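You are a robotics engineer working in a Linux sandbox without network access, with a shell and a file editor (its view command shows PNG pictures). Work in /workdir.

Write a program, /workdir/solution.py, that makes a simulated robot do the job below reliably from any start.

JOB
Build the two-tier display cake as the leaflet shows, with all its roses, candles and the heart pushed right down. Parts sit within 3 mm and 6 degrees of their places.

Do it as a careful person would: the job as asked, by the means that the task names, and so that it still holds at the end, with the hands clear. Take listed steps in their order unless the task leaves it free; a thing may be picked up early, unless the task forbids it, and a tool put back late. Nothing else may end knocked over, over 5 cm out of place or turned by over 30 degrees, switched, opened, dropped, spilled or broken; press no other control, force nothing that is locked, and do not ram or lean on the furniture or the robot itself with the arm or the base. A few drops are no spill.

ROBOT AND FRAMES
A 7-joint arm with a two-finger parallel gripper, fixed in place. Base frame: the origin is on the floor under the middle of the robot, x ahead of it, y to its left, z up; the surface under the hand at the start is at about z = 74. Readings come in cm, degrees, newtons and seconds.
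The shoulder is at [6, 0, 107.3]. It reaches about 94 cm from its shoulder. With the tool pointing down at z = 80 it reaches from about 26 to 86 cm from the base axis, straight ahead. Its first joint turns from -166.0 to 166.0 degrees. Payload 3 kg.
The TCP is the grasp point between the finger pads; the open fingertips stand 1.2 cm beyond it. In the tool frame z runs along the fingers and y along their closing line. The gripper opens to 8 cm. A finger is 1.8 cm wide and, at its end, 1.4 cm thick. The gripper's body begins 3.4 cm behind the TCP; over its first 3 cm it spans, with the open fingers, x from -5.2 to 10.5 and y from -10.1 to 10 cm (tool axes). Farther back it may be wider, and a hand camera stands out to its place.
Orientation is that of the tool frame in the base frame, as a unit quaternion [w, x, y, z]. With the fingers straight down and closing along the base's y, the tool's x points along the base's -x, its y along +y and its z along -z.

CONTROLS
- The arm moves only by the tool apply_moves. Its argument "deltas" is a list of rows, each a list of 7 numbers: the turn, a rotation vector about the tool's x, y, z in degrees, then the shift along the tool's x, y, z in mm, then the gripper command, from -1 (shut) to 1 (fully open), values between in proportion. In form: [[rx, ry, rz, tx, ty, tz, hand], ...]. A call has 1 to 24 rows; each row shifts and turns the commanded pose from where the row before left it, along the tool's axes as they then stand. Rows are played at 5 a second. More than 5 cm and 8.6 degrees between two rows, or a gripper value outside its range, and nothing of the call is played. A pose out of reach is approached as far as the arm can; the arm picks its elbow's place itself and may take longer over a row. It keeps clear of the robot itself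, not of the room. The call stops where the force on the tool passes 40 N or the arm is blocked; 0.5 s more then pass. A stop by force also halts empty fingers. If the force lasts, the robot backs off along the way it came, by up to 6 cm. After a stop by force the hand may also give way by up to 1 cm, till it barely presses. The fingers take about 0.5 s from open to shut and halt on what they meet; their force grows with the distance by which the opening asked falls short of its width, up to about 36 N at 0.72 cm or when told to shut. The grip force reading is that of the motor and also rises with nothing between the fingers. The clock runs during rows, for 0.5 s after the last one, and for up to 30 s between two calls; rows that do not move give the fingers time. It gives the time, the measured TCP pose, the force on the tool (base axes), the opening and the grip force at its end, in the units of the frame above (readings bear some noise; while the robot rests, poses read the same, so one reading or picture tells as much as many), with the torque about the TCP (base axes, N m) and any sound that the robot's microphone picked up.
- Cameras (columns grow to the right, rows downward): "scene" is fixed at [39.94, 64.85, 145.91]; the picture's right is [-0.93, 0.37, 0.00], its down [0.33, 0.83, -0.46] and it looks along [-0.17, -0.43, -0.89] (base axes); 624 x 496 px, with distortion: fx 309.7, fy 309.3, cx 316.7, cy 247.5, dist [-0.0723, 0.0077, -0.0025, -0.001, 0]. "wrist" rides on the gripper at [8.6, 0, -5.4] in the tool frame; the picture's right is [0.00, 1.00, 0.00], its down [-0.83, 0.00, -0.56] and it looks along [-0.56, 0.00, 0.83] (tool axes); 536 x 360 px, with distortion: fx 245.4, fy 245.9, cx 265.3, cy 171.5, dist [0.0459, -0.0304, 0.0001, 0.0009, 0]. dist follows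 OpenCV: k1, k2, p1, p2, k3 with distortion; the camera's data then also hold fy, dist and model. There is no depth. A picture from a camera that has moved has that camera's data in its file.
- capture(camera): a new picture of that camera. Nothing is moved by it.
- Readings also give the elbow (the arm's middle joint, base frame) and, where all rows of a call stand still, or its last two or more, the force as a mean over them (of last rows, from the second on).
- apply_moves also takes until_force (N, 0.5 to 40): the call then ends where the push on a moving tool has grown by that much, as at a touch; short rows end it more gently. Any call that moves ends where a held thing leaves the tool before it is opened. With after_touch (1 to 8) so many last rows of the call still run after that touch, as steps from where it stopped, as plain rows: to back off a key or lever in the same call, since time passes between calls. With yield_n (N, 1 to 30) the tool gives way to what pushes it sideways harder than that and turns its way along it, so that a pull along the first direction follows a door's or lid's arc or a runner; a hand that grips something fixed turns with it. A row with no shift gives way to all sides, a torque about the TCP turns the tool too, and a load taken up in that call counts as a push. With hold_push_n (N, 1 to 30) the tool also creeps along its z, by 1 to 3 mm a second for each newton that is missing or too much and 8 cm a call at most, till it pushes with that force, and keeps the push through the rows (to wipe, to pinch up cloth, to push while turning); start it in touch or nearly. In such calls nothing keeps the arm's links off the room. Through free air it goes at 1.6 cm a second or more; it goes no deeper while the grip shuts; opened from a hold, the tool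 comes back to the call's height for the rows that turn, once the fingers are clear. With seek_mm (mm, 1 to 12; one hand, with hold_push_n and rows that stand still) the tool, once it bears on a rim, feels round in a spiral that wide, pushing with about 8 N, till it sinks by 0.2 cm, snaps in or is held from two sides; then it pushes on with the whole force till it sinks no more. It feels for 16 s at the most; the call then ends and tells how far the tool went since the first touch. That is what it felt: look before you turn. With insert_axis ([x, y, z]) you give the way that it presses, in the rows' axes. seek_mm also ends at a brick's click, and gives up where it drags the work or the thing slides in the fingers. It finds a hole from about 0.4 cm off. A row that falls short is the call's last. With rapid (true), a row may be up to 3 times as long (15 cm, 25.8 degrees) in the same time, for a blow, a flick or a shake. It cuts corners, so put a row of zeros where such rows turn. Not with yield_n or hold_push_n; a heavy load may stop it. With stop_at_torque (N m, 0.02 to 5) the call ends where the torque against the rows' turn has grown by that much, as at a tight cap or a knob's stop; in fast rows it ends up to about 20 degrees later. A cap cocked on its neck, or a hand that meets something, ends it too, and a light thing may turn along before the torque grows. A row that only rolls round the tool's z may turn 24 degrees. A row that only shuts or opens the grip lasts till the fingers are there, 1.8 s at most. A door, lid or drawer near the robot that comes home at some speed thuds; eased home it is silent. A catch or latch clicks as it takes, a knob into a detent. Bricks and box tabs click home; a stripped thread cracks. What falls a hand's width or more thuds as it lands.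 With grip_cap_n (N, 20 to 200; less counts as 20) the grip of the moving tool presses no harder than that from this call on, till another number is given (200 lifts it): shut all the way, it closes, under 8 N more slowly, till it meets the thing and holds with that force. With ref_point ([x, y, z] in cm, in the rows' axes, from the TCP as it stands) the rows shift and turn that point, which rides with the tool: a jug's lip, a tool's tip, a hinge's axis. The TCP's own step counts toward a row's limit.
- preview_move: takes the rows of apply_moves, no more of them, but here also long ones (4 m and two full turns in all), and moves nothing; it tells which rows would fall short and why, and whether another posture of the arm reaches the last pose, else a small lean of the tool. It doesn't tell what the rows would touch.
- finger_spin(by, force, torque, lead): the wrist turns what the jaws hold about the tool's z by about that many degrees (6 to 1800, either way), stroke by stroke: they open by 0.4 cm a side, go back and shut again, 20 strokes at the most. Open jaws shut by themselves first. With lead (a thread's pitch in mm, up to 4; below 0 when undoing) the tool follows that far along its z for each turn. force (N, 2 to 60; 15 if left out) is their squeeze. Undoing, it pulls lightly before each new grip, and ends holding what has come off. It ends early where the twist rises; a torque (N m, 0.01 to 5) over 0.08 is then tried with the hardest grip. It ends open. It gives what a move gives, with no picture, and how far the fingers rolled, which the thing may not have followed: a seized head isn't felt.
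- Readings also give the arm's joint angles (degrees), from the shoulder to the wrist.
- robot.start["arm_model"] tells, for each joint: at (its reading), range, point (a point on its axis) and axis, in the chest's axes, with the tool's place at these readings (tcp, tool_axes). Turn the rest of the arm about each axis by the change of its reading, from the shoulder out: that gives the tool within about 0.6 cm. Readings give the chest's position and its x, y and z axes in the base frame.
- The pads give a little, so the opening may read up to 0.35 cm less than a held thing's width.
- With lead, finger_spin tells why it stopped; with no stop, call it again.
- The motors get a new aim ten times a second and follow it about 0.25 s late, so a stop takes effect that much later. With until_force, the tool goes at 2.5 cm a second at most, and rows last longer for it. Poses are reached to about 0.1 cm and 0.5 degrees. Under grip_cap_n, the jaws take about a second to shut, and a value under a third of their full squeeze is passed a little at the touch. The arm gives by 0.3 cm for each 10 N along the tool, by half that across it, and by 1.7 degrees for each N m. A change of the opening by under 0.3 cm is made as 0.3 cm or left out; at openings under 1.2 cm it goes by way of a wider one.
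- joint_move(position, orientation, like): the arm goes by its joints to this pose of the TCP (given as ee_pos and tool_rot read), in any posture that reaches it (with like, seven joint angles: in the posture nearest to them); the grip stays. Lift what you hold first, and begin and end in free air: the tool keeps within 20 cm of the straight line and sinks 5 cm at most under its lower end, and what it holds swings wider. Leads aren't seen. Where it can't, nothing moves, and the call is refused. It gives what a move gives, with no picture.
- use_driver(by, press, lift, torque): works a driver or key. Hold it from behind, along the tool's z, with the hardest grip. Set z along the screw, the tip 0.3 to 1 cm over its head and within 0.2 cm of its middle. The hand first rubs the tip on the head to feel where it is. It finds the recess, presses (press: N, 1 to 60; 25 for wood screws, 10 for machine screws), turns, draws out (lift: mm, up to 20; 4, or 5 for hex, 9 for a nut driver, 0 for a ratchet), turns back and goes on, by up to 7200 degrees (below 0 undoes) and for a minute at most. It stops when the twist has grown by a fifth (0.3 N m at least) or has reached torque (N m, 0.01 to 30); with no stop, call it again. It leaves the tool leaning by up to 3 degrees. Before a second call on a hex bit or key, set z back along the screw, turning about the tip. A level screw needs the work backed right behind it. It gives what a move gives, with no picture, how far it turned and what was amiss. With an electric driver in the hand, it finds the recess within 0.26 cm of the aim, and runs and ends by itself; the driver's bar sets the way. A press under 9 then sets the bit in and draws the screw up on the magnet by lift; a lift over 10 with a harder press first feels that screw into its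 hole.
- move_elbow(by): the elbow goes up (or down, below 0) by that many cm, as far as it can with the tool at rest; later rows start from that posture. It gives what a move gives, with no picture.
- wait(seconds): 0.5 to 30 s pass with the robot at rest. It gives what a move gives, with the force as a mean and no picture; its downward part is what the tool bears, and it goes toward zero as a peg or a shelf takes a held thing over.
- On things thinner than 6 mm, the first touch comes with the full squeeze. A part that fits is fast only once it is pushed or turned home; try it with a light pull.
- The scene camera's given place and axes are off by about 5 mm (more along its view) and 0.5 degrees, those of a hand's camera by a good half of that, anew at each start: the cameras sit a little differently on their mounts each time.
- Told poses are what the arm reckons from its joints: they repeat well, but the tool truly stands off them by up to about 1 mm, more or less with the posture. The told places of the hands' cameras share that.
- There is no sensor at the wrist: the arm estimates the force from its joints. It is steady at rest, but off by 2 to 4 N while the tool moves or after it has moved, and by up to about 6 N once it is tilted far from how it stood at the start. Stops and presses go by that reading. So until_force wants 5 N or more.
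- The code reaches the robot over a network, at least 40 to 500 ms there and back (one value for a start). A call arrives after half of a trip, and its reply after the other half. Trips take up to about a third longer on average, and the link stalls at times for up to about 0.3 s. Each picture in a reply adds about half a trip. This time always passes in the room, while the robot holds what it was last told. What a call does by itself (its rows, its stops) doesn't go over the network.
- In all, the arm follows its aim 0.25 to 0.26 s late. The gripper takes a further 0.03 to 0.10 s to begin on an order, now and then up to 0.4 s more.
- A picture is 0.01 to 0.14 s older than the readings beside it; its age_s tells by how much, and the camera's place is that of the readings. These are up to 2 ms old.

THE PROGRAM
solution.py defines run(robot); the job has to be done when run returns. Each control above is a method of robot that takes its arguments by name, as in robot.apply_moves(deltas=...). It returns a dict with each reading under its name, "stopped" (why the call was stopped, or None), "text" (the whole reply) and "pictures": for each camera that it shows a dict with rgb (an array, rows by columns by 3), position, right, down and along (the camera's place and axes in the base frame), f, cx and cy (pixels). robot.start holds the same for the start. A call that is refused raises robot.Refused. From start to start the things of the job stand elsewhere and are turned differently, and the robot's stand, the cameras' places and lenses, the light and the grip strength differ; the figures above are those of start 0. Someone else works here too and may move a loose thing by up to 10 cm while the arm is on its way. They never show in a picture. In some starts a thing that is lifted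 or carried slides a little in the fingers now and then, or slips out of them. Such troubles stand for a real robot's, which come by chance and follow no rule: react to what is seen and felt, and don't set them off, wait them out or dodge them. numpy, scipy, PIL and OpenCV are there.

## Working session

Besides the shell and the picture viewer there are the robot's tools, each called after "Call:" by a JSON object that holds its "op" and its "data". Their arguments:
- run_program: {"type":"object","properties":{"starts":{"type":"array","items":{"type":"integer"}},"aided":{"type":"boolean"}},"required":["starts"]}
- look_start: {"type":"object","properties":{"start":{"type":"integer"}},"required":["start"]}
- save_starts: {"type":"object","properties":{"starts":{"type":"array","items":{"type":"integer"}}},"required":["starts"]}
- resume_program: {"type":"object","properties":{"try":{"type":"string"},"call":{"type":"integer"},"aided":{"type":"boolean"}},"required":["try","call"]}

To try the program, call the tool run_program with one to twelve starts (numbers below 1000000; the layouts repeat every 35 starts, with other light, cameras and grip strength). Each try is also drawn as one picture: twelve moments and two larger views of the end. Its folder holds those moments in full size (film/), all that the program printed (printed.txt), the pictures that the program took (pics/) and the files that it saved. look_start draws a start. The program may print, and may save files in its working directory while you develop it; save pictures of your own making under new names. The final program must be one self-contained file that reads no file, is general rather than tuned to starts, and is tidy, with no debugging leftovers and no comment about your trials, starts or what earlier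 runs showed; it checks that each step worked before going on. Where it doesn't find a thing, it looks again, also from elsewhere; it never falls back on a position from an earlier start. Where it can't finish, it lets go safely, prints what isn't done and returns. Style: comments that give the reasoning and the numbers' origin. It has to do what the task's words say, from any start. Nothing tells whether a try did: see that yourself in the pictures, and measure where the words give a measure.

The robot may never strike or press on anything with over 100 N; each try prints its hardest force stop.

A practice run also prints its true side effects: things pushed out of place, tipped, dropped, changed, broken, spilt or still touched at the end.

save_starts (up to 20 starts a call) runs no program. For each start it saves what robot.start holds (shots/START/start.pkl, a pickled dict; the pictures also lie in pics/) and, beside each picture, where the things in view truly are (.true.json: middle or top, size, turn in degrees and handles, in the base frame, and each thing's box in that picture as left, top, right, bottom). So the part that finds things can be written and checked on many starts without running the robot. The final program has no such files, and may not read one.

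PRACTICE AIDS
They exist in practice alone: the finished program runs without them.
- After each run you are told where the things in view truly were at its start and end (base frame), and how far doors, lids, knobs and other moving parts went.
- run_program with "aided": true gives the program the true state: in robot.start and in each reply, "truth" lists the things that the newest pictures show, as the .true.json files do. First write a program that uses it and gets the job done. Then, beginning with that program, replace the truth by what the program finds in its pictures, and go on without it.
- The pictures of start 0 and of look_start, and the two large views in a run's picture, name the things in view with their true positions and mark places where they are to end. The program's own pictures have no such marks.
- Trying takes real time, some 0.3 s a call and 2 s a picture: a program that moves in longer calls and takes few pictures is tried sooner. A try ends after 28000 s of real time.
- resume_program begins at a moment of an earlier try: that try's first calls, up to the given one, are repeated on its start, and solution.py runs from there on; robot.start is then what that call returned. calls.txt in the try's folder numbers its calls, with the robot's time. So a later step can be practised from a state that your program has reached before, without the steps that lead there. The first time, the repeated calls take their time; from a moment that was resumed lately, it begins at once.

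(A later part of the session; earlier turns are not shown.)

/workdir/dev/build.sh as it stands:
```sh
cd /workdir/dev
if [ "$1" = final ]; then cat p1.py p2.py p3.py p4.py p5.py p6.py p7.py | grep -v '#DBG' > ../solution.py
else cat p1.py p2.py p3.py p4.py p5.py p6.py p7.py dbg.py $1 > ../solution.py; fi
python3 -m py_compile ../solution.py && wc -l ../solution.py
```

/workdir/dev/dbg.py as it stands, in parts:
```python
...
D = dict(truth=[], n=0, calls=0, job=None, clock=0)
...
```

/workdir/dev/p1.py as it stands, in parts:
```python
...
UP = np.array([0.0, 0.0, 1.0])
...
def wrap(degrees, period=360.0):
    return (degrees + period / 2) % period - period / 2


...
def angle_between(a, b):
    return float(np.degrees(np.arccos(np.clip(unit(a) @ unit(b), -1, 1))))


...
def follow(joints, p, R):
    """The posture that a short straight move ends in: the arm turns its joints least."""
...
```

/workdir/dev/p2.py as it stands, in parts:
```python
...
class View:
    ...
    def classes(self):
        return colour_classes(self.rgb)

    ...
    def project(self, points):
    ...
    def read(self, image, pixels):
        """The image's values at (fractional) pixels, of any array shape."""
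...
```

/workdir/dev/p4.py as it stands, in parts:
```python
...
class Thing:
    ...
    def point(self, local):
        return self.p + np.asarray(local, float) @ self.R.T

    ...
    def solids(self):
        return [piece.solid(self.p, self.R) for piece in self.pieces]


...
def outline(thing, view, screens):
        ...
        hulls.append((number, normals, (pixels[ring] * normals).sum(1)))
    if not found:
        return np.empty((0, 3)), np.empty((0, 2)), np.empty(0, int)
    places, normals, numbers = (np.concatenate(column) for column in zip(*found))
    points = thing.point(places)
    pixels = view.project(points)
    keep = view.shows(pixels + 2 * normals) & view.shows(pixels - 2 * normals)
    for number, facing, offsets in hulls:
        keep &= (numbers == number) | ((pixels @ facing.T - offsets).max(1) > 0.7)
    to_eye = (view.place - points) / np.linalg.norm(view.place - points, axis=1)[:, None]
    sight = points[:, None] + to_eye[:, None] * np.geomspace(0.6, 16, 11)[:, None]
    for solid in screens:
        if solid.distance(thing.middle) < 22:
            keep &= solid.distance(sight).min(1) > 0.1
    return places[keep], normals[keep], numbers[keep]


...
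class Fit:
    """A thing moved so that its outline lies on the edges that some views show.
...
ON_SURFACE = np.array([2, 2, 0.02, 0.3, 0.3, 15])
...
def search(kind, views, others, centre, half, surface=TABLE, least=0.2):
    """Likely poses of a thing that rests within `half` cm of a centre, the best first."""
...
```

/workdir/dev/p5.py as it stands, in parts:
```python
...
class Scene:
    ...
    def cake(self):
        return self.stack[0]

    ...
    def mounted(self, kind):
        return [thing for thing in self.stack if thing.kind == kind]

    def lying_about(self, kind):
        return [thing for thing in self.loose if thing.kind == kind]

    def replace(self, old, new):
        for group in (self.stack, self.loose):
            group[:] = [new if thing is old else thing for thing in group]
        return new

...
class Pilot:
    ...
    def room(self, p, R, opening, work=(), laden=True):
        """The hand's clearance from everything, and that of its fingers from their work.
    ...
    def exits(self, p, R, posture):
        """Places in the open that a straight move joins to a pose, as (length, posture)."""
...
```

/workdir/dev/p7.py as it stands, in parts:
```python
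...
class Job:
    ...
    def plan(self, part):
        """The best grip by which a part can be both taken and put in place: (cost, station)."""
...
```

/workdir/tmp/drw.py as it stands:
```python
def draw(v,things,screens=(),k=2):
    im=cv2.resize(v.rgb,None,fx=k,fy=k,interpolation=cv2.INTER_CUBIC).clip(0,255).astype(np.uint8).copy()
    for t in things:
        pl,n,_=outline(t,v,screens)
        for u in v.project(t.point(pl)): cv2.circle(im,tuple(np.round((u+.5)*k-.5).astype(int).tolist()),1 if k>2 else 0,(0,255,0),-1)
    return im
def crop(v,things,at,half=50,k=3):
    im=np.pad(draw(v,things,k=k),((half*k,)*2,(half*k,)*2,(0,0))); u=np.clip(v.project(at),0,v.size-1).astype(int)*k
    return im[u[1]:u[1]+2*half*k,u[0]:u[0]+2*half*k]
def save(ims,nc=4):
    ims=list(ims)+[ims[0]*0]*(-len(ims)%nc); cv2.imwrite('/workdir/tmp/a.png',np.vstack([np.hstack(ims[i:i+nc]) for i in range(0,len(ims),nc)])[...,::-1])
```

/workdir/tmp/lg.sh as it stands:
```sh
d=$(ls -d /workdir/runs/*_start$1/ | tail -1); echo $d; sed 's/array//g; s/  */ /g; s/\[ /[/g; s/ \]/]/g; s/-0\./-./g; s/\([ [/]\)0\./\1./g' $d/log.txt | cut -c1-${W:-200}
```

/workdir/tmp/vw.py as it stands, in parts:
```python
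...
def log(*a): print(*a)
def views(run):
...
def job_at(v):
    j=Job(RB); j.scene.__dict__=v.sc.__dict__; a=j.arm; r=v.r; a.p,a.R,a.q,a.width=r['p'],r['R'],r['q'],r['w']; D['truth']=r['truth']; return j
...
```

Call:
{"op": "run_program", "data": {"starts": [2,8,9,10,11,14], "aided": true}}

```text
start 2: the program ran to its end; ended at 767 s after 358 calls; force stops 0; side effects: none; picture: runs/030_start2/film.png
truly, at the start (base frame, cm): cake pillar middle [53.3, 34.3, 75.1], turned -118.0 degrees; sugar rose middle [65.3, -25.7, 76.7], turned -101.0 degrees; cake pillar middle [35.3, 21.2, 75.1], turned -86.0 degrees; sugar rose middle [64.3, -30.8, 76.7], turned -101.0 degrees; cake pillar middle [35.2, 0.6, 75.1], turned -142.0 degrees; sugar rose middle [63.2, -35.9, 76.7], turned -101.0 degrees; cake pillar middle [44.7, 24.7, 75.1], turned -41.0 degrees; sugar rose middle [70.4, -26.8, 76.7], turned -101.0 degrees; separator plate middle [70.0, 25.0, 77.6], turned -46.0 degrees; top tier middle [75.3, 8.8, 76.7], turned -90.0 degrees; heart topper middle [46.5, -22.2, 74.6], turned -106.0 degrees; cake candle middle [69.4, -31.9, 78.9], turned -101.0 degrees; cake candle middle [68.3, -36.9, 78.9], turned -101.0 degrees; cake candle middle [75.5, -27.8, 78.9], turned -101.0 degrees; cake candle middle [74.5, -32.9, 78.9], turned -101.0 degrees; display cake middle [63.6, -8.0, 78.1], turned -90.0 degrees
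truly, at the end (base frame, cm): cake pillar middle [68.0, -12.4, 83.9], turned -141.0 degrees; sugar rose middle [63.7, -0.2, 81.9], turned 140.0 degrees; cake pillar middle [68.0, -3.6, 83.9], turned -91.0 degrees; cake pillar middle [59.2, -12.4, 83.9], turned -179.0 degrees; sugar rose middle [63.6, -15.8, 81.9], turned 100.0 degrees; cake pillar middle [59.3, -3.6, 83.9], turned 22.0 degrees; sugar rose middle [55.8, -8.1, 81.9], turned 139.0 degrees; separator plate middle [63.7, -8.0, 87.8], turned 90.0 degrees; top tier middle [75.3, 8.8, 76.7], turned -90.0 degrees; heart topper middle [46.5, -22.2, 74.6], turned -106.0 degrees; cake candle middle [69.3, -31.9, 78.9], turned -101.0 degrees; cake candle middle [68.3, -37.0, 78.9], turned -101.0 degrees; cake candle middle [75.4, -27.8, 78.9], turned -101.0 degrees; cake candle middle [74.4, -32.9, 78.9], turned -101.0 degrees; display cake middle [63.6, -8.0, 78.1], turned -90.0 degrees; pillar block middle [54.6, 16.5, 75.5], turned -90.0 degrees
Trying again: the tier is not where it was.
Trying again: the tier is not where it was.
Trying again: the tier is not where it was.
Trying again: the tier is not where it was.
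Trying again: the tier is not where it was.
Trying again: the tier is not where it was.
Trying again: the tier is not where it was.
Trying again: the tier is not where it was.
Trying again: the tier is not where it was.
Trying again: the tier is not where it was.
Not in place: 1 of 1 tier, 1 of 1 heart, 4 of 4 candle.

start 8: the program ran to its end; ended at 1052 s after 445 calls; force stops 0; side effects: none; picture: runs/030_start8/film.png
truly, at the start (base frame, cm): cake pillar middle [37.3, 57.9, 75.1], turned 44.0 degrees; sugar rose middle [68.1, 33.7, 76.7], turned -52.0 degrees; cake pillar middle [37.8, 32.8, 75.1], turned -16.0 degrees; sugar rose middle [71.2, 29.6, 76.7], turned -52.0 degrees; cake pillar middle [12.2, 61.0, 75.1], turned 163.0 degrees; sugar rose middle [74.4, 25.4, 76.7], turned -52.0 degrees; cake pillar middle [19.2, 53.6, 75.1], turned 12.0 degrees; sugar rose middle [72.2, 36.9, 76.7], turned -52.0 degrees; separator plate middle [31.4, 75.4, 77.6], turned -33.0 degrees; top tier middle [47.0, 66.5, 76.7], turned -45.0 degrees; heart topper middle [49.6, 23.2, 74.6], turned -100.0 degrees; cake candle middle [75.4, 32.7, 78.9], turned -52.0 degrees; cake candle middle [78.5, 28.6, 78.9], turned -52.0 degrees; cake candle middle [76.3, 40.0, 78.9], turned -52.0 degrees; cake candle middle [79.5, 35.9, 78.9], turned -52.0 degrees; pillar block middle [26.9, 57.3, 75.5], turned -45.0 degrees
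truly, at the end (base frame, cm): cake pillar middle [44.5, 46.4, 83.9], turned 61.0 degrees; sugar rose middle [56.2, 51.9, 81.9], turned 54.0 degrees; cake pillar middle [56.8, 46.4, 83.9], turned -114.0 degrees; sugar rose middle [45.2, 51.9, 81.9], turned -168.0 degrees; cake pillar middle [50.6, 40.1, 83.9], turned -172.0 degrees; sugar rose middle [45.2, 40.8, 81.9], turned -113.0 degrees; cake pillar middle [50.6, 52.5, 83.9], turned 36.0 degrees; sugar rose middle [56.2, 40.9, 81.9], turned 164.0 degrees; separator plate middle [50.7, 46.4, 87.8], turned 135.0 degrees; top tier middle [47.0, 66.5, 76.7], turned -45.0 degrees; heart topper middle [49.6, 23.2, 74.6], turned -100.0 degrees; cake candle middle [75.3, 32.8, 78.9], turned -53.0 degrees; cake candle middle [78.5, 28.6, 78.9], turned -53.0 degrees; cake candle middle [76.3, 40.1, 78.9], turned -53.0 degrees; cake candle middle [79.5, 35.9, 78.9], turned -53.0 degrees; display cake middle [50.6, 46.4, 78.1], turned -45.0 degrees
Trying again: the tier is not where it was.
Trying again: the tier is not where it was.
Trying again: the tier is not where it was.
Trying again: the tier is not where it was.
Trying again: the tier is not where it was.
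Trying again: the tier is not where it was.
Trying again: the tier is not where it was.
Trying again: the tier is not where it was.
Trying again: the tier is not where it was.
Trying again: the tier is not where it was.
Not in place: 1 of 1 tier, 1 of 1 heart, 4 of 4 candle.

start 9: the program ran to its end; ended at 733 s after 311 calls; force stops 0; side effects: none; picture: runs/030_start9/film.png
truly, at the start (base frame, cm): cake pillar middle [39.8, 23.7, 75.1], turned -170.0 degrees; sugar rose middle [48.2, -24.4, 76.7], turned -98.0 degrees; cake pillar middle [31.7, 4.9, 75.1], turned -113.0 degrees; sugar rose middle [47.5, -29.6, 76.7], turned -98.0 degrees; cake pillar middle [41.7, 9.2, 75.1], turned 125.0 degrees; sugar rose middle [46.8, -34.7, 76.7], turned -98.0 degrees; cake pillar middle [78.1, 25.9, 75.1], turned 174.0 degrees; sugar rose middle [53.4, -25.1, 76.7], turned -98.0 degrees; separator plate middle [63.0, 29.7, 77.6], turned -80.0 degrees; top tier middle [69.7, 14.4, 76.7], turned -91.0 degrees; heart topper middle [71.2, -22.2, 74.6], turned 166.0 degrees; cake candle middle [52.7, -30.3, 78.9], turned -98.0 degrees; cake candle middle [52.0, -35.4, 78.9], turned -98.0 degrees; cake candle middle [58.5, -25.8, 78.9], turned -98.0 degrees; cake candle middle [57.8, -31.0, 78.9], turned -98.0 degrees; pillar block middle [49.6, 21.5, 75.5], turned -90.0 degrees
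truly, at the end (base frame, cm): cake pillar middle [62.9, -7.3, 83.9], turned -143.0 degrees; sugar rose middle [66.5, -3.0, 81.9], turned 132.0 degrees; cake pillar middle [31.7, 4.9, 75.1], turned -113.0 degrees; sugar rose middle [50.8, -3.0, 81.9], turned 32.0 degrees; cake pillar middle [41.7, 9.2, 75.1], turned 125.0 degrees; sugar rose middle [58.6, 4.8, 81.9], turned -138.0 degrees; cake pillar middle [78.1, 25.9, 75.1], turned 174.0 degrees; sugar rose middle [58.6, -10.8, 81.9], turned 123.0 degrees; separator plate middle [63.0, 29.7, 77.6], turned -80.0 degrees; top tier middle [69.7, 14.4, 76.7], turned -91.0 degrees; heart topper middle [71.2, -22.2, 74.6], turned 166.0 degrees; cake candle middle [52.7, -30.3, 78.9], turned -98.0 degrees; cake candle middle [52.0, -35.4, 78.9], turned -98.0 degrees; cake candle middle [58.5, -25.8, 78.9], turned -98.0 degrees; cake candle middle [57.8, -31.0, 78.9], turned -98.0 degrees; display cake middle [58.6, -3.0, 78.1], turned -90.0 degrees
Trying again: there is no free way to [31.  5. 81.].
Trying again: there is no free way to [31.  5. 81.].
Trying again: there is no free way to [31.  5. 81.].
Trying again: there is no free way to [31.  5. 81.].
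Trying again: there is no free way to [31.  5. 81.].
Trying again: there is no free way to [31.  5. 81.].
Trying again: there is no free way to [31.  5. 81.].
Trying again: there is no free way to [31.  5. 81.].
Trying again: there is no free way to [31.  5. 81.].
Trying again: there is no free way to [31.  5. 81.].
Trying again: there is no free way to [31.  5. 81.].
Trying again: there is no free way to [31.  5. 81.].
Trying again: there is no free way to [31.  5. 81.].
Trying again: there is no free way to [31.  5. 81.].
Trying again: there is no free way to [31.  5. 81.].
Not in place: 3 of 4 pillar, 1 of 1 plate, 1 of 1 tier, 1 of 1 heart, 4 of 4 candle.

start 10: the program ran to its end; ended at 1083 s after 479 calls; force stops 0; side effects: none; picture: runs/030_start10/film.png
truly, at the start (base frame, cm): cake pillar middle [44.3, -5.6, 75.1], turned -120.0 degrees; sugar rose middle [69.5, -32.9, 76.7], turned -120.0 degrees; cake pillar middle [43.4, 11.4, 75.1], turned -180.0 degrees; sugar rose middle [67.0, -37.5, 76.7], turned -120.0 degrees; cake pillar middle [35.4, 14.5, 75.1], turned 117.0 degrees; sugar rose middle [64.4, -42.0, 76.7], turned -120.0 degrees; cake pillar middle [61.3, 4.7, 75.1], turned -18.0 degrees; sugar rose middle [74.0, -35.5, 76.7], turned -120.0 degrees; separator plate middle [68.6, 19.5, 77.6], turned -70.0 degrees; top tier middle [75.3, 3.8, 76.7], turned -90.0 degrees; heart topper middle [42.9, -25.3, 74.6], turned -56.0 degrees; cake candle middle [71.5, -40.0, 78.9], turned -120.0 degrees; cake candle middle [68.9, -44.5, 78.9], turned -120.0 degrees; cake candle middle [78.6, -38.1, 78.9], turned -120.0 degrees; cake candle middle [76.0, -42.6, 78.9], turned -120.0 degrees; pillar block middle [54.6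, 11.5, 75.5], turned -90.0 degrees
truly, at the end (base frame, cm): cake pillar middle [59.2, -17.4, 83.9], turned 178.0 degrees; cake pillar middle [67.9, -8.6, 83.9], turned -39.0 degrees; sugar rose middle [63.7, -5.2, 81.9], turned 131.0 degrees; cake pillar middle [68.0, -17.4, 83.9], turned -73.0 degrees; sugar rose middle [55.8, -13.0, 81.9], turned 60.0 degrees; cake pillar middle [59.2, -8.6, 83.9], turned 45.0 degrees; sugar rose middle [63.5, -20.8, 81.9], turned -69.0 degrees; separator plate middle [63.7, -13.0, 87.8], turned -179.0 degrees; top tier middle [75.3, 3.8, 76.7], turned -90.0 degrees; heart topper middle [42.9, -25.3, 74.6], turned -56.0 degrees; cake candle middle [71.5, -40.0, 78.9], turned -119.0 degrees; cake candle middle [68.9, -44.5, 78.9], turned -119.0 degrees; cake candle middle [78.5, -38.1, 78.9], turned -119.0 degrees; cake candle middle [76.0, -42.6, 78.9], turned -119.0 degrees; display cake middle [63.6, -13.0, 78.1], turned -90.0 degrees; pillar block middle [54.6, 11.5, 75.5], turned -90.0 degrees
Trying again: no rose is to be seen.
Trying again: no rose is to be seen.
Trying again: no rose is to be seen.
Trying again: the pillar is not where it was.
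Trying again: the tier is not where it was.
Trying again: the tier is not where it was.
Trying again: the tier is not where it was.
Trying again: the tier is not where it was.
Trying again: the tier is not where it was.
Trying again: the tier is not where it was.
Trying again: the tier is not where it was.
Trying again: the tier is not where it was.
Trying again: the tier is not where it was.
Trying again: the tier is not where it was.
Not in place: 1 of 1 tier, 1 of 1 heart, 4 of 4 candle.

start 11: the program ran to its end; ended at 829 s after 395 calls; force stops 0; side effects: none; picture: runs/030_start11/film.png
truly, at the start (base frame, cm): cake pillar middle [45.4, 25.0, 75.1], turned 93.0 degrees; sugar rose middle [65.2, -12.3, 76.7], turned -102.0 degrees; cake pillar middle [46.1, 40.0, 75.1], turned 64.0 degrees; sugar rose middle [64.1, -17.4, 76.7], turned -102.0 degrees; cake pillar middle [40.6, 1.3, 75.1], turned 127.0 degrees; sugar rose middle [63.1, -22.5, 76.7], turned -102.0 degrees; cake pillar middle [44.3, 12.9, 75.1], turned -98.0 degrees; sugar rose middle [70.3, -13.3, 76.7], turned -102.0 degrees; separator plate middle [68.8, 42.9, 77.6], turned -48.0 degrees; top tier middle [72.5, 24.8, 76.7], turned -101.0 degrees; heart topper middle [38.5, -5.3, 74.6], turned -89.0 degrees; cake candle middle [69.2, -18.4, 78.9], turned -102.0 degrees; cake candle middle [68.1, -23.5, 78.9], turned -102.0 degrees; cake candle middle [75.3, -14.4, 78.9], turned -102.0 degrees; cake candle middle [74.3, -19.5, 78.9], turned -102.0 degrees; pillar block middle [54.6, 31.5, 75.5], turned -90.0 degrees
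truly, at the end (base frame, cm): cake pillar middle [59.2, 2.6, 83.9], turned 155.0 degrees; cake pillar middle [59.2, 11.4, 83.9], turned 56.0 degrees; sugar rose middle [63.6, -0.8, 81.9], turned 139.0 degrees; sugar rose middle [63.7, 14.8, 81.9], turned -91.0 degrees; sugar rose middle [55.8, 7.0, 81.9], turned 140.0 degrees; separator plate middle [63.6, 6.9, 87.8], turned 90.0 degrees; top tier middle [72.5, 24.8, 76.7], turned -101.0 degrees; heart topper middle [38.5, -5.3, 74.6], turned -89.0 degrees; cake candle middle [69.2, -18.4, 78.9], turned -102.0 degrees; cake candle middle [68.2, -23.5, 78.9], turned -102.0 degrees; cake candle middle [75.3, -14.4, 78.9], turned -102.0 degrees; cake candle middle [74.3, -19.5, 78.9], turned -102.0 degrees; display cake middle [63.6, 7.0, 78.1], turned -90.0 degrees; pillar block middle [54.6, 31.5, 75.5], turned -90.0 degrees
Trying again: the tier is not where it was.
Trying again: the tier is not where it was.
Trying again: the tier is not where it was.
Trying again: the tier is not where it was.
Trying again: the tier is not where it was.
Trying again: the tier is not where it was.
Trying again: the tier is not where it was.
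Trying again: the tier is not where it was.
Trying again: the tier is not where it was.
Trying again: the tier is not where it was.
Not in place: 1 of 1 tier, 1 of 1 heart, 4 of 4 candle.

start 14: the program ran to its end; ended at 1281 s after 495 calls; force stops 0; side effects: none; picture: runs/030_start14/film.png
truly, at the start (base frame, cm): cake pillar middle [38.4, 58.8, 75.1], turned 73.0 degrees; sugar rose middle [55.0, 17.2, 76.7], turned -10.0 degrees; cake pillar middle [18.2, 44.2, 75.1], turned 51.0 degrees; sugar rose middle [60.1, 16.4, 76.7], turned -10.0 degrees; cake pillar middle [17.2, 54.2, 75.1], turned -143.0 degrees; sugar rose middle [65.2, 15.5, 76.7], turned -10.0 degrees; cake pillar middle [30.6, 39.0, 75.1], turned -34.0 degrees; sugar rose middle [55.8, 22.4, 76.7], turned -10.0 degrees; separator plate middle [36.8, 79.6, 77.6], turned -56.0 degrees; top tier middle [47.0, 66.5, 76.7], turned -45.0 degrees; heart topper middle [78.9, 30.3, 74.6], turned 2.0 degrees; cake candle middle [61.0, 21.5, 78.9], turned -10.0 degrees; cake candle middle [66.1, 20.6, 78.9], turned -10.0 degrees; cake candle middle [56.7, 27.5, 78.9], turned -10.0 degrees; cake candle middle [61.9, 26.6, 78.9], turned -10.0 degrees; pillar block middle [26.9, 57.3, 75.5], turned -45.0 degrees
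truly, at the end (base frame, cm): cake pillar middle [44.4, 46.4, 83.9], turned 114.0 degrees; sugar rose middle [56.2, 51.9, 81.9], turned 96.0 degrees; cake pillar middle [56.9, 46.3, 83.9], turned -117.0 degrees; sugar rose middle [56.1, 40.8, 81.9], turned -176.0 degrees; cake pillar middle [50.7, 40.2, 83.9], turned -176.0 degrees; sugar rose middle [45.2, 51.9, 81.9], turned 74.0 degrees; cake pillar middle [50.7, 52.6, 83.9], turned 33.0 degrees; sugar rose middle [45.2, 40.9, 81.9], turned 174.0 degrees; separator plate middle [32.2, 75.1, 76.8], turned -68.0 degrees; top tier middle [47.0, 66.5, 76.7], turned -45.0 degrees; heart topper middle [78.9, 30.3, 74.6], turned 2.0 degrees; cake candle middle [60.9, 21.5, 78.9], turned -10.0 degrees; cake candle middle [66.1, 20.6, 78.9], turned -10.0 degrees; cake candle middle [56.7, 27.5, 78.9], turned -10.0 degrees; cake candle middle [61.8, 26.6, 78.9], turned -10.0 degrees; display cake middle [50.6, 46.4, 78.1], turned -45.0 degrees
Trying again: the fingers met something above the rose.
Trying again: the arm was stopped: stopped in row 7: the held thing left the tool; the commanded pose is now the measured one.
Trying again: the fingers missed the plate.
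Trying again: no plate is to be seen.
Trying again: no plate is to be seen.
Trying again: no plate is to be seen.
Trying again: no plate is to be seen.
Trying again: no plate is to be seen.
Trying again: no plate is to be seen.
Trying again: no plate is to be seen.
Trying again: no plate is to be seen.
Not in place: 1 of 1 plate, 1 of 1 tier, 1 of 1 heart, 4 of 4 candle.
```

```bash
cd /workdir && python3 - <<'E'
s=open('dev/p4.py').read()
s=s.replace('''        keep &= (numbers == number) | ((pixels @ facing.T - offsets).max(1) > 0.7)
''','''        keep &= (numbers == number) | (((pixels + 0.7 * normals) @ facing.T - offsets).max(1) > 0)
''')
open('dev/p4.py','w').write(s)
s=open('dev/dbg.py').read()
s+='''_print = print
def print(*a):
    t = " ".join(map(str, a))
    if t.startswith("Trying"): D.setdefault("sb", []).append(t[14:54]); return
    from collections import Counter
    _print(t, *["| %dx %s" % (n, k) for k, n in Counter(D.pop("sb", [])).items()])
'''
open('dev/dbg.py','w').write(s)
E
bash dev/build.sh; cat > tmp/tt.py <<'E'
exec(open('/workdir/tmp/vw.py').read().split("if __name__")[0])
for run in ('030_start2','030_start8','030_start10','030_start11'):
  V=views(run); out=[]
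  for i,v in enumerate(V):
    for t in v.sc.lying_about('tier'):
        if np.linalg.norm(v.place-t.middle)<24 and angle_between(v.place-t.middle,UP)<32:
            f=Fit(t,[v],ON_SURFACE*.4,v.sc.solids([t])); out.append('%.2f/%.2f/%d'%(f.support,f.contrast,f.count))
  print(run,out[:6])
E
OMP_NUM_THREADS=1 python3 tmp/tt.py; bash tmp/lg.sh 14 | grep -B7 -A1 -E "met something|left the|missed" | cut -c1-210 | head -50
```

```text
2136 ../solution.py
030_start2 ['1.00/0.72/320', '1.00/0.74/320', '1.00/0.69/320', '0.99/0.72/320', '1.00/0.71/320', '1.00/0.66/320']
030_start8 ['1.00/0.70/320', '0.99/0.81/320', '1.00/0.82/320', '0.98/0.81/320', '1.00/0.81/320', '1.00/0.81/320']
030_start10 ['1.00/0.73/39', '0.96/0.63/320', '0.91/0.73/320', '0.99/0.74/320', '1.00/0.75/320', '0.93/0.74/320']
030_start11 ['0.97/0.79/70', '1.00/0.76/320', '1.00/0.82/320', '1.00/0.83/320', '1.00/0.80/320', '1.00/0.82/320']
 14/ 31 heart .83/.70 .24/.27 .27/.28 .52/.27 .24/.21 .14/.12
 14/ 31 walls [([-58., .])]
 14/ 31 survey [('tier', -17, 12, 3), ('plate', -33, 14, 4), ('riser', -33, 14, 2), ('block', 25, -10, 1), ('candle', 29, -7, 5), ('candle', 22, -6, 5), ('rose', 24, -17, 3), ('candle', 25, -10, 5), (
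 14/ 31 fetch rose [.02 .32 .33 .33]
 15/ 33 confirm rose 1.00/.55/52 [.05 .03 -.] e[.03 .03 -.06] t0/0
 15/ 33 pick cost .0 lean 0 tilt 0 camz .00
 16/ 36 confirm rose .97/.52/65 [-.06 -.03 .] e[-.03 . -.06] t0/0
 16/ 40 SETBACK the fingers met something above the rose
 19/ 49 cake .68/.60/406 [-.01 -.22 -.]
--
 68/315 confirm plate 1.00/.74/160 [-.04 .03 .] e[.04 . -.] t0/0 y-35.2
 68/315 holes 4 [-. -.] yaw 33.8 rms .33
 69/317 cake 1.00/.67/157 [.01 -.02 -.]
 69/317 stack 4 [.03 -.03] turn -.03 res .04
 69/317 pick cost 2.3 lean 14 tilt 14 camz -.24
 70/320 confirm plate .99/.70/126 [-.02 -.1 .] e[.02 -.09 -.] t0/0 y-.2
 70/326 grip w .32 [. -.01 .06] [-.7 -.43 -.65]
 70/328 ! apply_moves stopped in row 7: the held thing left the tool; the commanded pose is now the measured one []
 70/328 SETBACK the arm was stopped: stopped in row 7: the held thing left the tool; the commanded pose is now the measured one
 73/336 cake .66/.55/454 [-.06 -.22 .]
--
 74/338 confirm plate 1.00/.74/160 [-.09 .18 .] e[.09 -.07 -.01] t0/0 y-23.0
 74/338 holes 4 [-. -.] yaw 25.1 rms .40
 75/340 cake 1.00/.66/145 [-.03 .01 -.]
 75/340 stack 4 [-.01 -.01] turn -.01 res .04
 75/340 pick cost 1.4 lean 0 tilt 0 camz .00
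 76/343 confirm plate 1.00/.79/149 [. -.05 .01] e[.09 -.12 .] t0/0 y0.1
 76/348 grip w .00 [-.06 -.05 -.65] [-.43 .64 -.65]
 76/349 SETBACK the fingers missed the plate
 79/359 cake .62/.57/390 [-.09 -.2 .]
```

```bash
cd /workdir && bash tmp/lg.sh 10 | grep -E "sites|block|SETBACK|confirm pillar|ends" | cut -c1-190 | head -24
```

```text
 9/ 21 block .38/.32 .26/.11 .59/.32 .26/.11 .23/.10 .20/.07
 14/ 31 block .27/.18 .30/.11 .46/.37 .60/.27 .41/.39 .18/.09
 14/ 31 SETBACK no rose is to be seen
 17/ 39 block .43/.40 .50/.27 .27/.16 .62/.38 .20/.10 .20/.10
 17/ 39 sites r0.65/.00 c0.94/.63 r0.54/.03 c0.94/.66 c0.95/.63 r0.61/.32 c0.94/.65 r0.86/.57 r0.39/.17
 17/ 39 survey [('tier', -17, 12, 3), ('plate', -32, 5, 4), ('riser', -32, 5, 1), ('block', 27, 7, 2), ('candle', 30, 12, 5), ('candle', 25, 15, 5), ('candle', 27, 8, 5), ('candle', 32, 5, 5
 22/ 49 block .31/.23 .29/.15 .46/.38 .38/.25 .38/.33 .18/.08
 22/ 49 SETBACK no rose is to be seen
 25/ 57 block .45/.44 .50/.30 .34/.20 .59/.39 .26/.11 .28/.11
 30/ 67 block .30/.22 .29/.16 .39/.26 .46/.38 .35/.30 .22/.09
 30/ 67 SETBACK no rose is to be seen
 33/ 75 block .91/.83 .51/.27 .34/.18 .61/.37 .22/.11 .46/.37
 33/ 75 sites r0.44/.00 c0.92/.65 r0.96/.55 c0.96/.66 c0.97/.63 r0.96/.55 c0.93/.66 r0.93/.44 r1.00/.52
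 33/ 75 survey [('tier', -17, 12, 3), ('plate', -32, 5, 4), ('riser', -32, 5, 1), ('block', 27, 8, 2), ('candle', 30, 12, 5), ('candle', 27, 8, 5), ('candle', 25, 15, 5), ('candle', 32, 5, 5
 54/179 ends ['0.65', '0.22']
 54/179 confirm pillar 1.00/.65/124 [. . -.] e[.01 -.05 -.01] t90/90 y-.1
 55/182 confirm pillar .01/-.00/166 [.03 -.2 .] e[-7.96 2.86 -.01] t90/90 y-65.8
 55/182 SETBACK the pillar is not where it was
 58/191 block .91/.84 .21/.10 .24/.08 .22/.14 .17/.08 .26/.12
 58/191 sites r0.40/.00 c0.92/.65 r0.31/.00 c0.92/.62 c0.93/.63 r0.21/.00 c0.96/.65 r0.34/.00 r0.11/.00
 58/191 survey [('tier', -17, 12, 3), ('plate', -32, 5, 4), ('riser', -32, 5, 1), ('block', 27, 8, 2), ('candle', 25, 15, 5), ('candle', 32, 5, 5), ('candle', 27, 8, 5), ('candle', 30, 13, 5
 63/201 block .77/.77 .20/.10 .19/.08 .26/.18 .25/.13 .23/.10
 63/201 sites r0.41/.00 c0.89/.58 c0.19/.00 c0.86/.55 c0.85/.56 c0.29/.00 c0.91/.54 r0.32/.00 c0.22/.00
 63/201 survey [('tier', -17, 12, 3), ('plate', -32, 5, 4), ('riser', -32, 5, 1), ('block', 27, 8, 1), ('candle', 32, 5, 5), ('candle', 25, 15, 5), ('candle', 30, 13, 5), ('candle', 27, 8, 5
```

```bash
cd /workdir && rm -f tmp/a.png; OMP_NUM_THREADS=1 python3 tmp/vw.py start14 "[16,70,74,76,77,78]" 0.9 3; cp tmp/a.png tmp/b.png; rm tmp/a.png;  OMP_NUM_THREADS=1 python3 tmp/vw.py start10 "[7,9,10,14,15,17]" 0.9 3; bash tmp/lg.sh 14 | sed -n 1,30p | grep -E "block|sites|cal" | cut -c1-150; bash tmp/lg.sh 14 | grep -E "^ *(7[3-9]|8[0-4])/.* plate " | cut -c1-150
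```

```text
 6/ 14 cal [.03 -.39 .18] [50.68 46.31 82.2] -45.43132973281229 .24495954580720386 gains [.82 .79 .78] leaflet (([-1.06, 20.16, .04]), 27.164963219514
 9/ 21 block .93/.77 .51/.44 .26/.13 .27/.17 .55/.26 .30/.13
 9/ 21 sites r0.93/.25 r0.92/.18 r0.96/.25 c0.89/.42 c0.75/.34 r0.92/.24 r0.55/.00 c0.94/.34 c0.82/.26
 9/ 21 survey [('tier', -17, 12, 3), ('plate', -33, 14, 4), ('riser', -33, 14, 2), ('block', 25, -10, 1), ('candle', 29, -7, 5), ('candle', 22, -6, 5)
 14/ 31 block .80/.65 .46/.34 .25/.13 .22/.13 .15/.04 .46/.33
 14/ 31 sites r0.65/.26 r0.78/.27 r0.80/.46 c0.88/.45 c0.82/.40 r0.81/.35 r0.39/.00 c0.82/.44 c0.73/.29
 14/ 31 survey [('tier', -17, 12, 3), ('plate', -33, 14, 4), ('riser', -33, 14, 2), ('block', 25, -10, 1), ('candle', 29, -7, 5), ('candle', 22, -6, 5
 73/336 plate .95/.78 .28/.13 .24/.09 .29/.07 .25/.04 .31/.07
 73/336 fetch plate [1.3]
 74/338 confirm plate 1.00/.74/160 [-.09 .18 .] e[.09 -.07 -.01] t0/0 y-23.0
 76/343 confirm plate 1.00/.79/149 [. -.05 .01] e[.09 -.12 .] t0/0 y0.1
 79/359 plate .52/.45 .36/.12 .35/.24 .27/.11 .34/.06 .30/.04
 84/369 plate .42/.40 .24/.06 .27/.12 .24/.10 .29/.09 .23/.05
 84/369 SETBACK no plate is to be seen
```

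View /workdir/tmp/b.png

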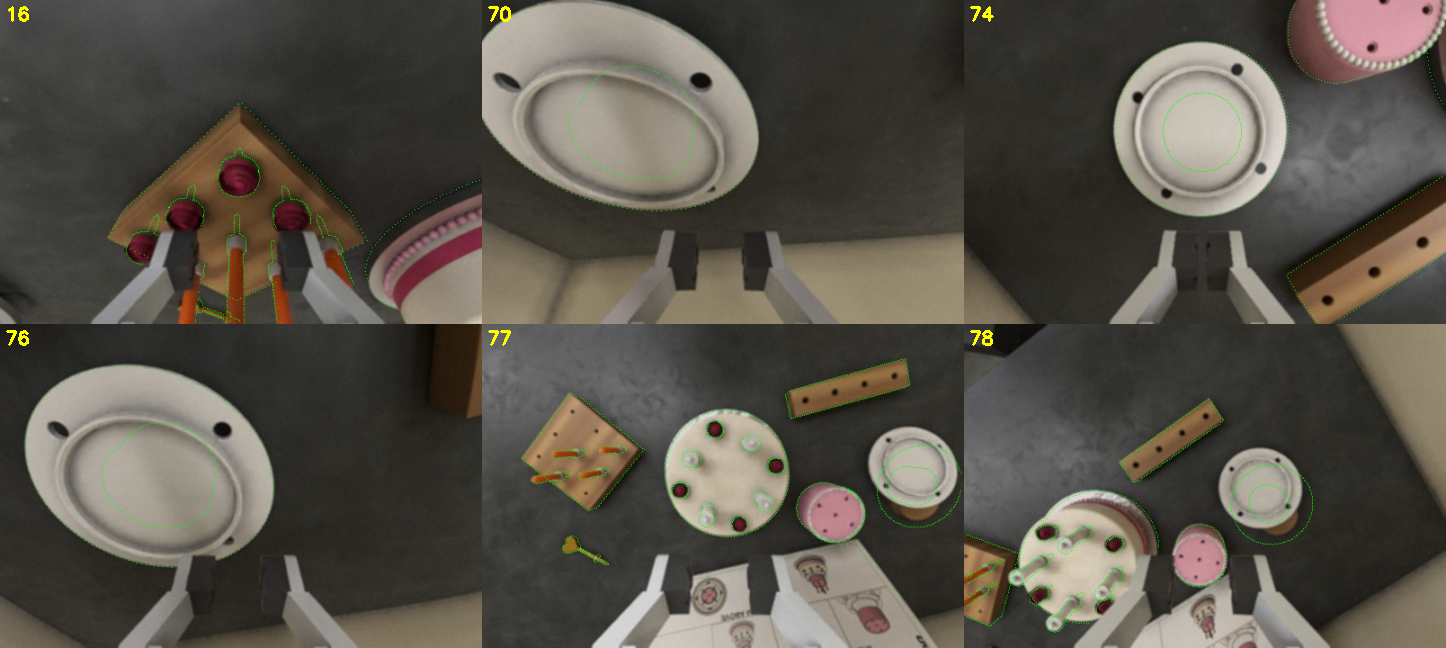

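View /workdir/tmp/a.png

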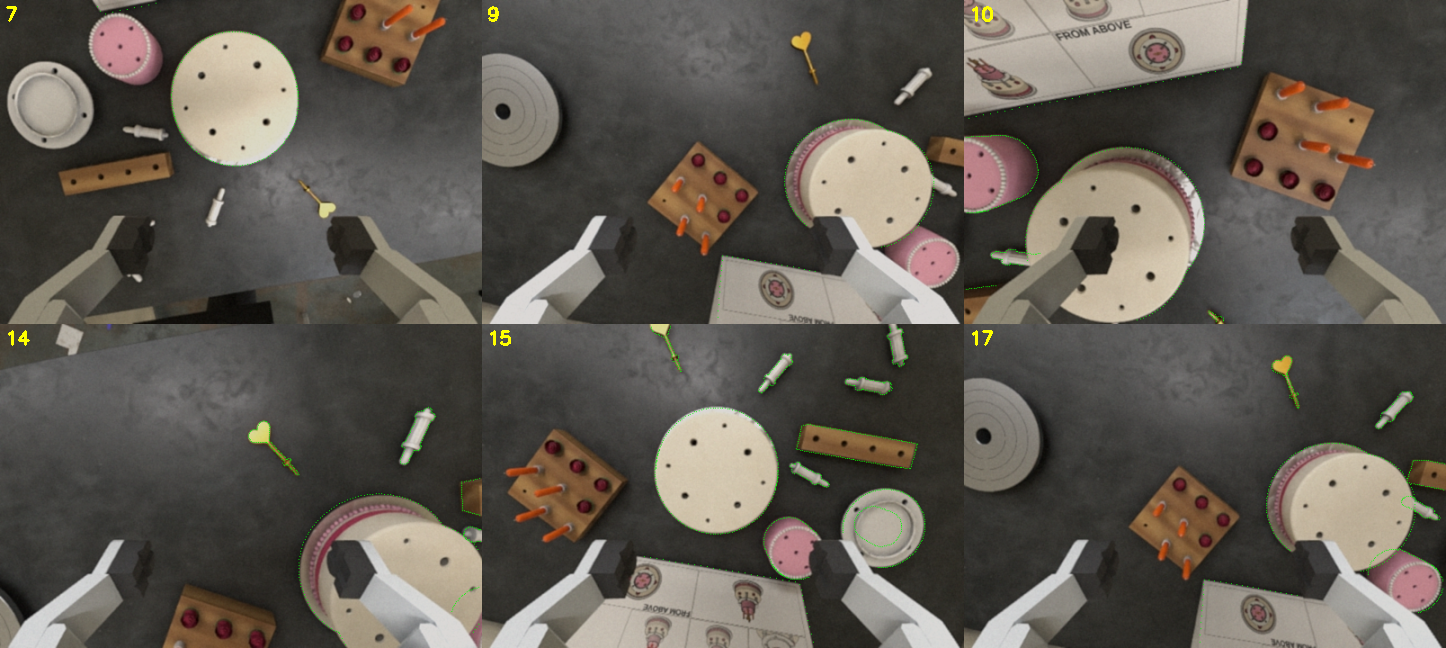

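```bash
cd /workdir && cat > tmp/tt.py <<'E'
exec(open('/workdir/tmp/vw.py').read().split("if __name__")[0])
V=views('030_start10'); sc=V[40].sc; B=sc.lying_about('block')[0]; print(B.p,B.yaw)
vs=V[7:10]; others=sc.fixtures+sc.stack[:1]+sc.lying_about('tier')+sc.lying_about('plate')
for g in search('block',vs,others,sc.cake.p,64)[:4]: f=Fit(g,vs,ON_SURFACE); print(g.p-B.p,wrap(g.yaw-B.yaw,90),f.support,f.thing.p-B.p,wrap(f.thing.yaw-B.yaw,90))
ims=[]
for v in V[7],V[9],V[10]:
    ims.append(np.dstack([v.classes[c] for c in ('orange','wood','gold')]).astype(np.float32)*255)
    px=v.project(B.point([[2.6,2.6,3],[-2.6,2.6,3],[2.6,-2.6,3],[-2.6,-2.6,3]])); c=v.read(v.rgb,px)+4; print(np.log(c[:,0]/c[:,1]),np.log(c[:,1]/c[:,2]))
save([cv2.resize(i,None,fx=.7,fy=.7).astype(np.uint8) for i in ims],3)
V=views('030_start9'); v=V[-2]; j=job_at(v)
for i,v in enumerate(V):
    if len(v.sc.mounted('pillar'))==1 and v.r['p'][0]<45 and v.r['p'][2]<100: break
print(i); j=job_at(v); part=min(j.scene.lying_about('pillar'),key=lambda t:t.p[0]); c,st=j.plan(part); print(c,st.p,st.R[:,2],st.posture); j.arm.width=st.opening
print('ins',[(l,q.round()) for l,q in j.pilot.exits(st.p+UP*st.rise,st.R,st.posture)][:4]); print('outs',[(l,q.round()) for l,q in j.pilot.exits(j.arm.p,j.arm.R,j.arm.q)][:3], j.arm.q)
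for h in (1.5,3,5,7.5): print(h,j.pilot.room(st.p+UP*(5+h),st.R,3.2),follow(st.posture,st.p+UP*(5+h),st.R))
E
rm -f tmp/a.png; OMP_NUM_THREADS=1 python3 tmp/tt.py
```

```text
[ 71.29 -40.4   74.  ] 60.148436656878
[-0.79 -0.71 -0.  ] 14.407776360873477 0.3173431734317343 [-0.54 -0.23 -0.01] 6.198505156723392
[ 2.71 -1.71 -0.  ] -2.160270976404618 0.5870445344129555 [ 3.   -1.58 -0.01] -0.5407974523065278
[ 1.71 -0.21 -0.  ] -27.012341982321786 0.26666666666666666 [ 2.03 -0.21 -0.01] -27.60741662788442
[-1.79  1.29 -0.  ] 29.851563343121995 0.25259515570934254 [-1.93  1.14 -0.01] 25.817058790312757
[0.36 0.34 0.37 0.54] [0.42 0.39 0.49 0.56]
[0.37 0.34 0.35 0.34] [0.42 0.4  0.46 0.42]
[0.29 0.27 0.31 0.31] [0.28 0.28 0.34 0.33]
35
2.605516501997737 [30.77  5.52 75.64] [ 0.5  -0.22 -0.84] [  28.4    -2.97  -13.99  173.82 -130.53   26.93  -13.56]
ins []
outs [(0.0, array([ 24.,  -7.,   4., 161., -23.,  49., -23.])), (1.5, array([ 24., -10.,   4., 161., -22.,  52., -24.])), (3, array([ 24., -13.,   4., 161., -21.,  54., -26.]))] [ 23.7  -7.    4.3 161.4 -23.4  49.  -22.9]
1.5 (3.0, np.float64(6.640000000000001)) None
3 (3.0, np.float64(8.14)) None
5 (3.0, np.float64(10.14)) None
7.5 (3.0, np.float64(12.64)) None
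```

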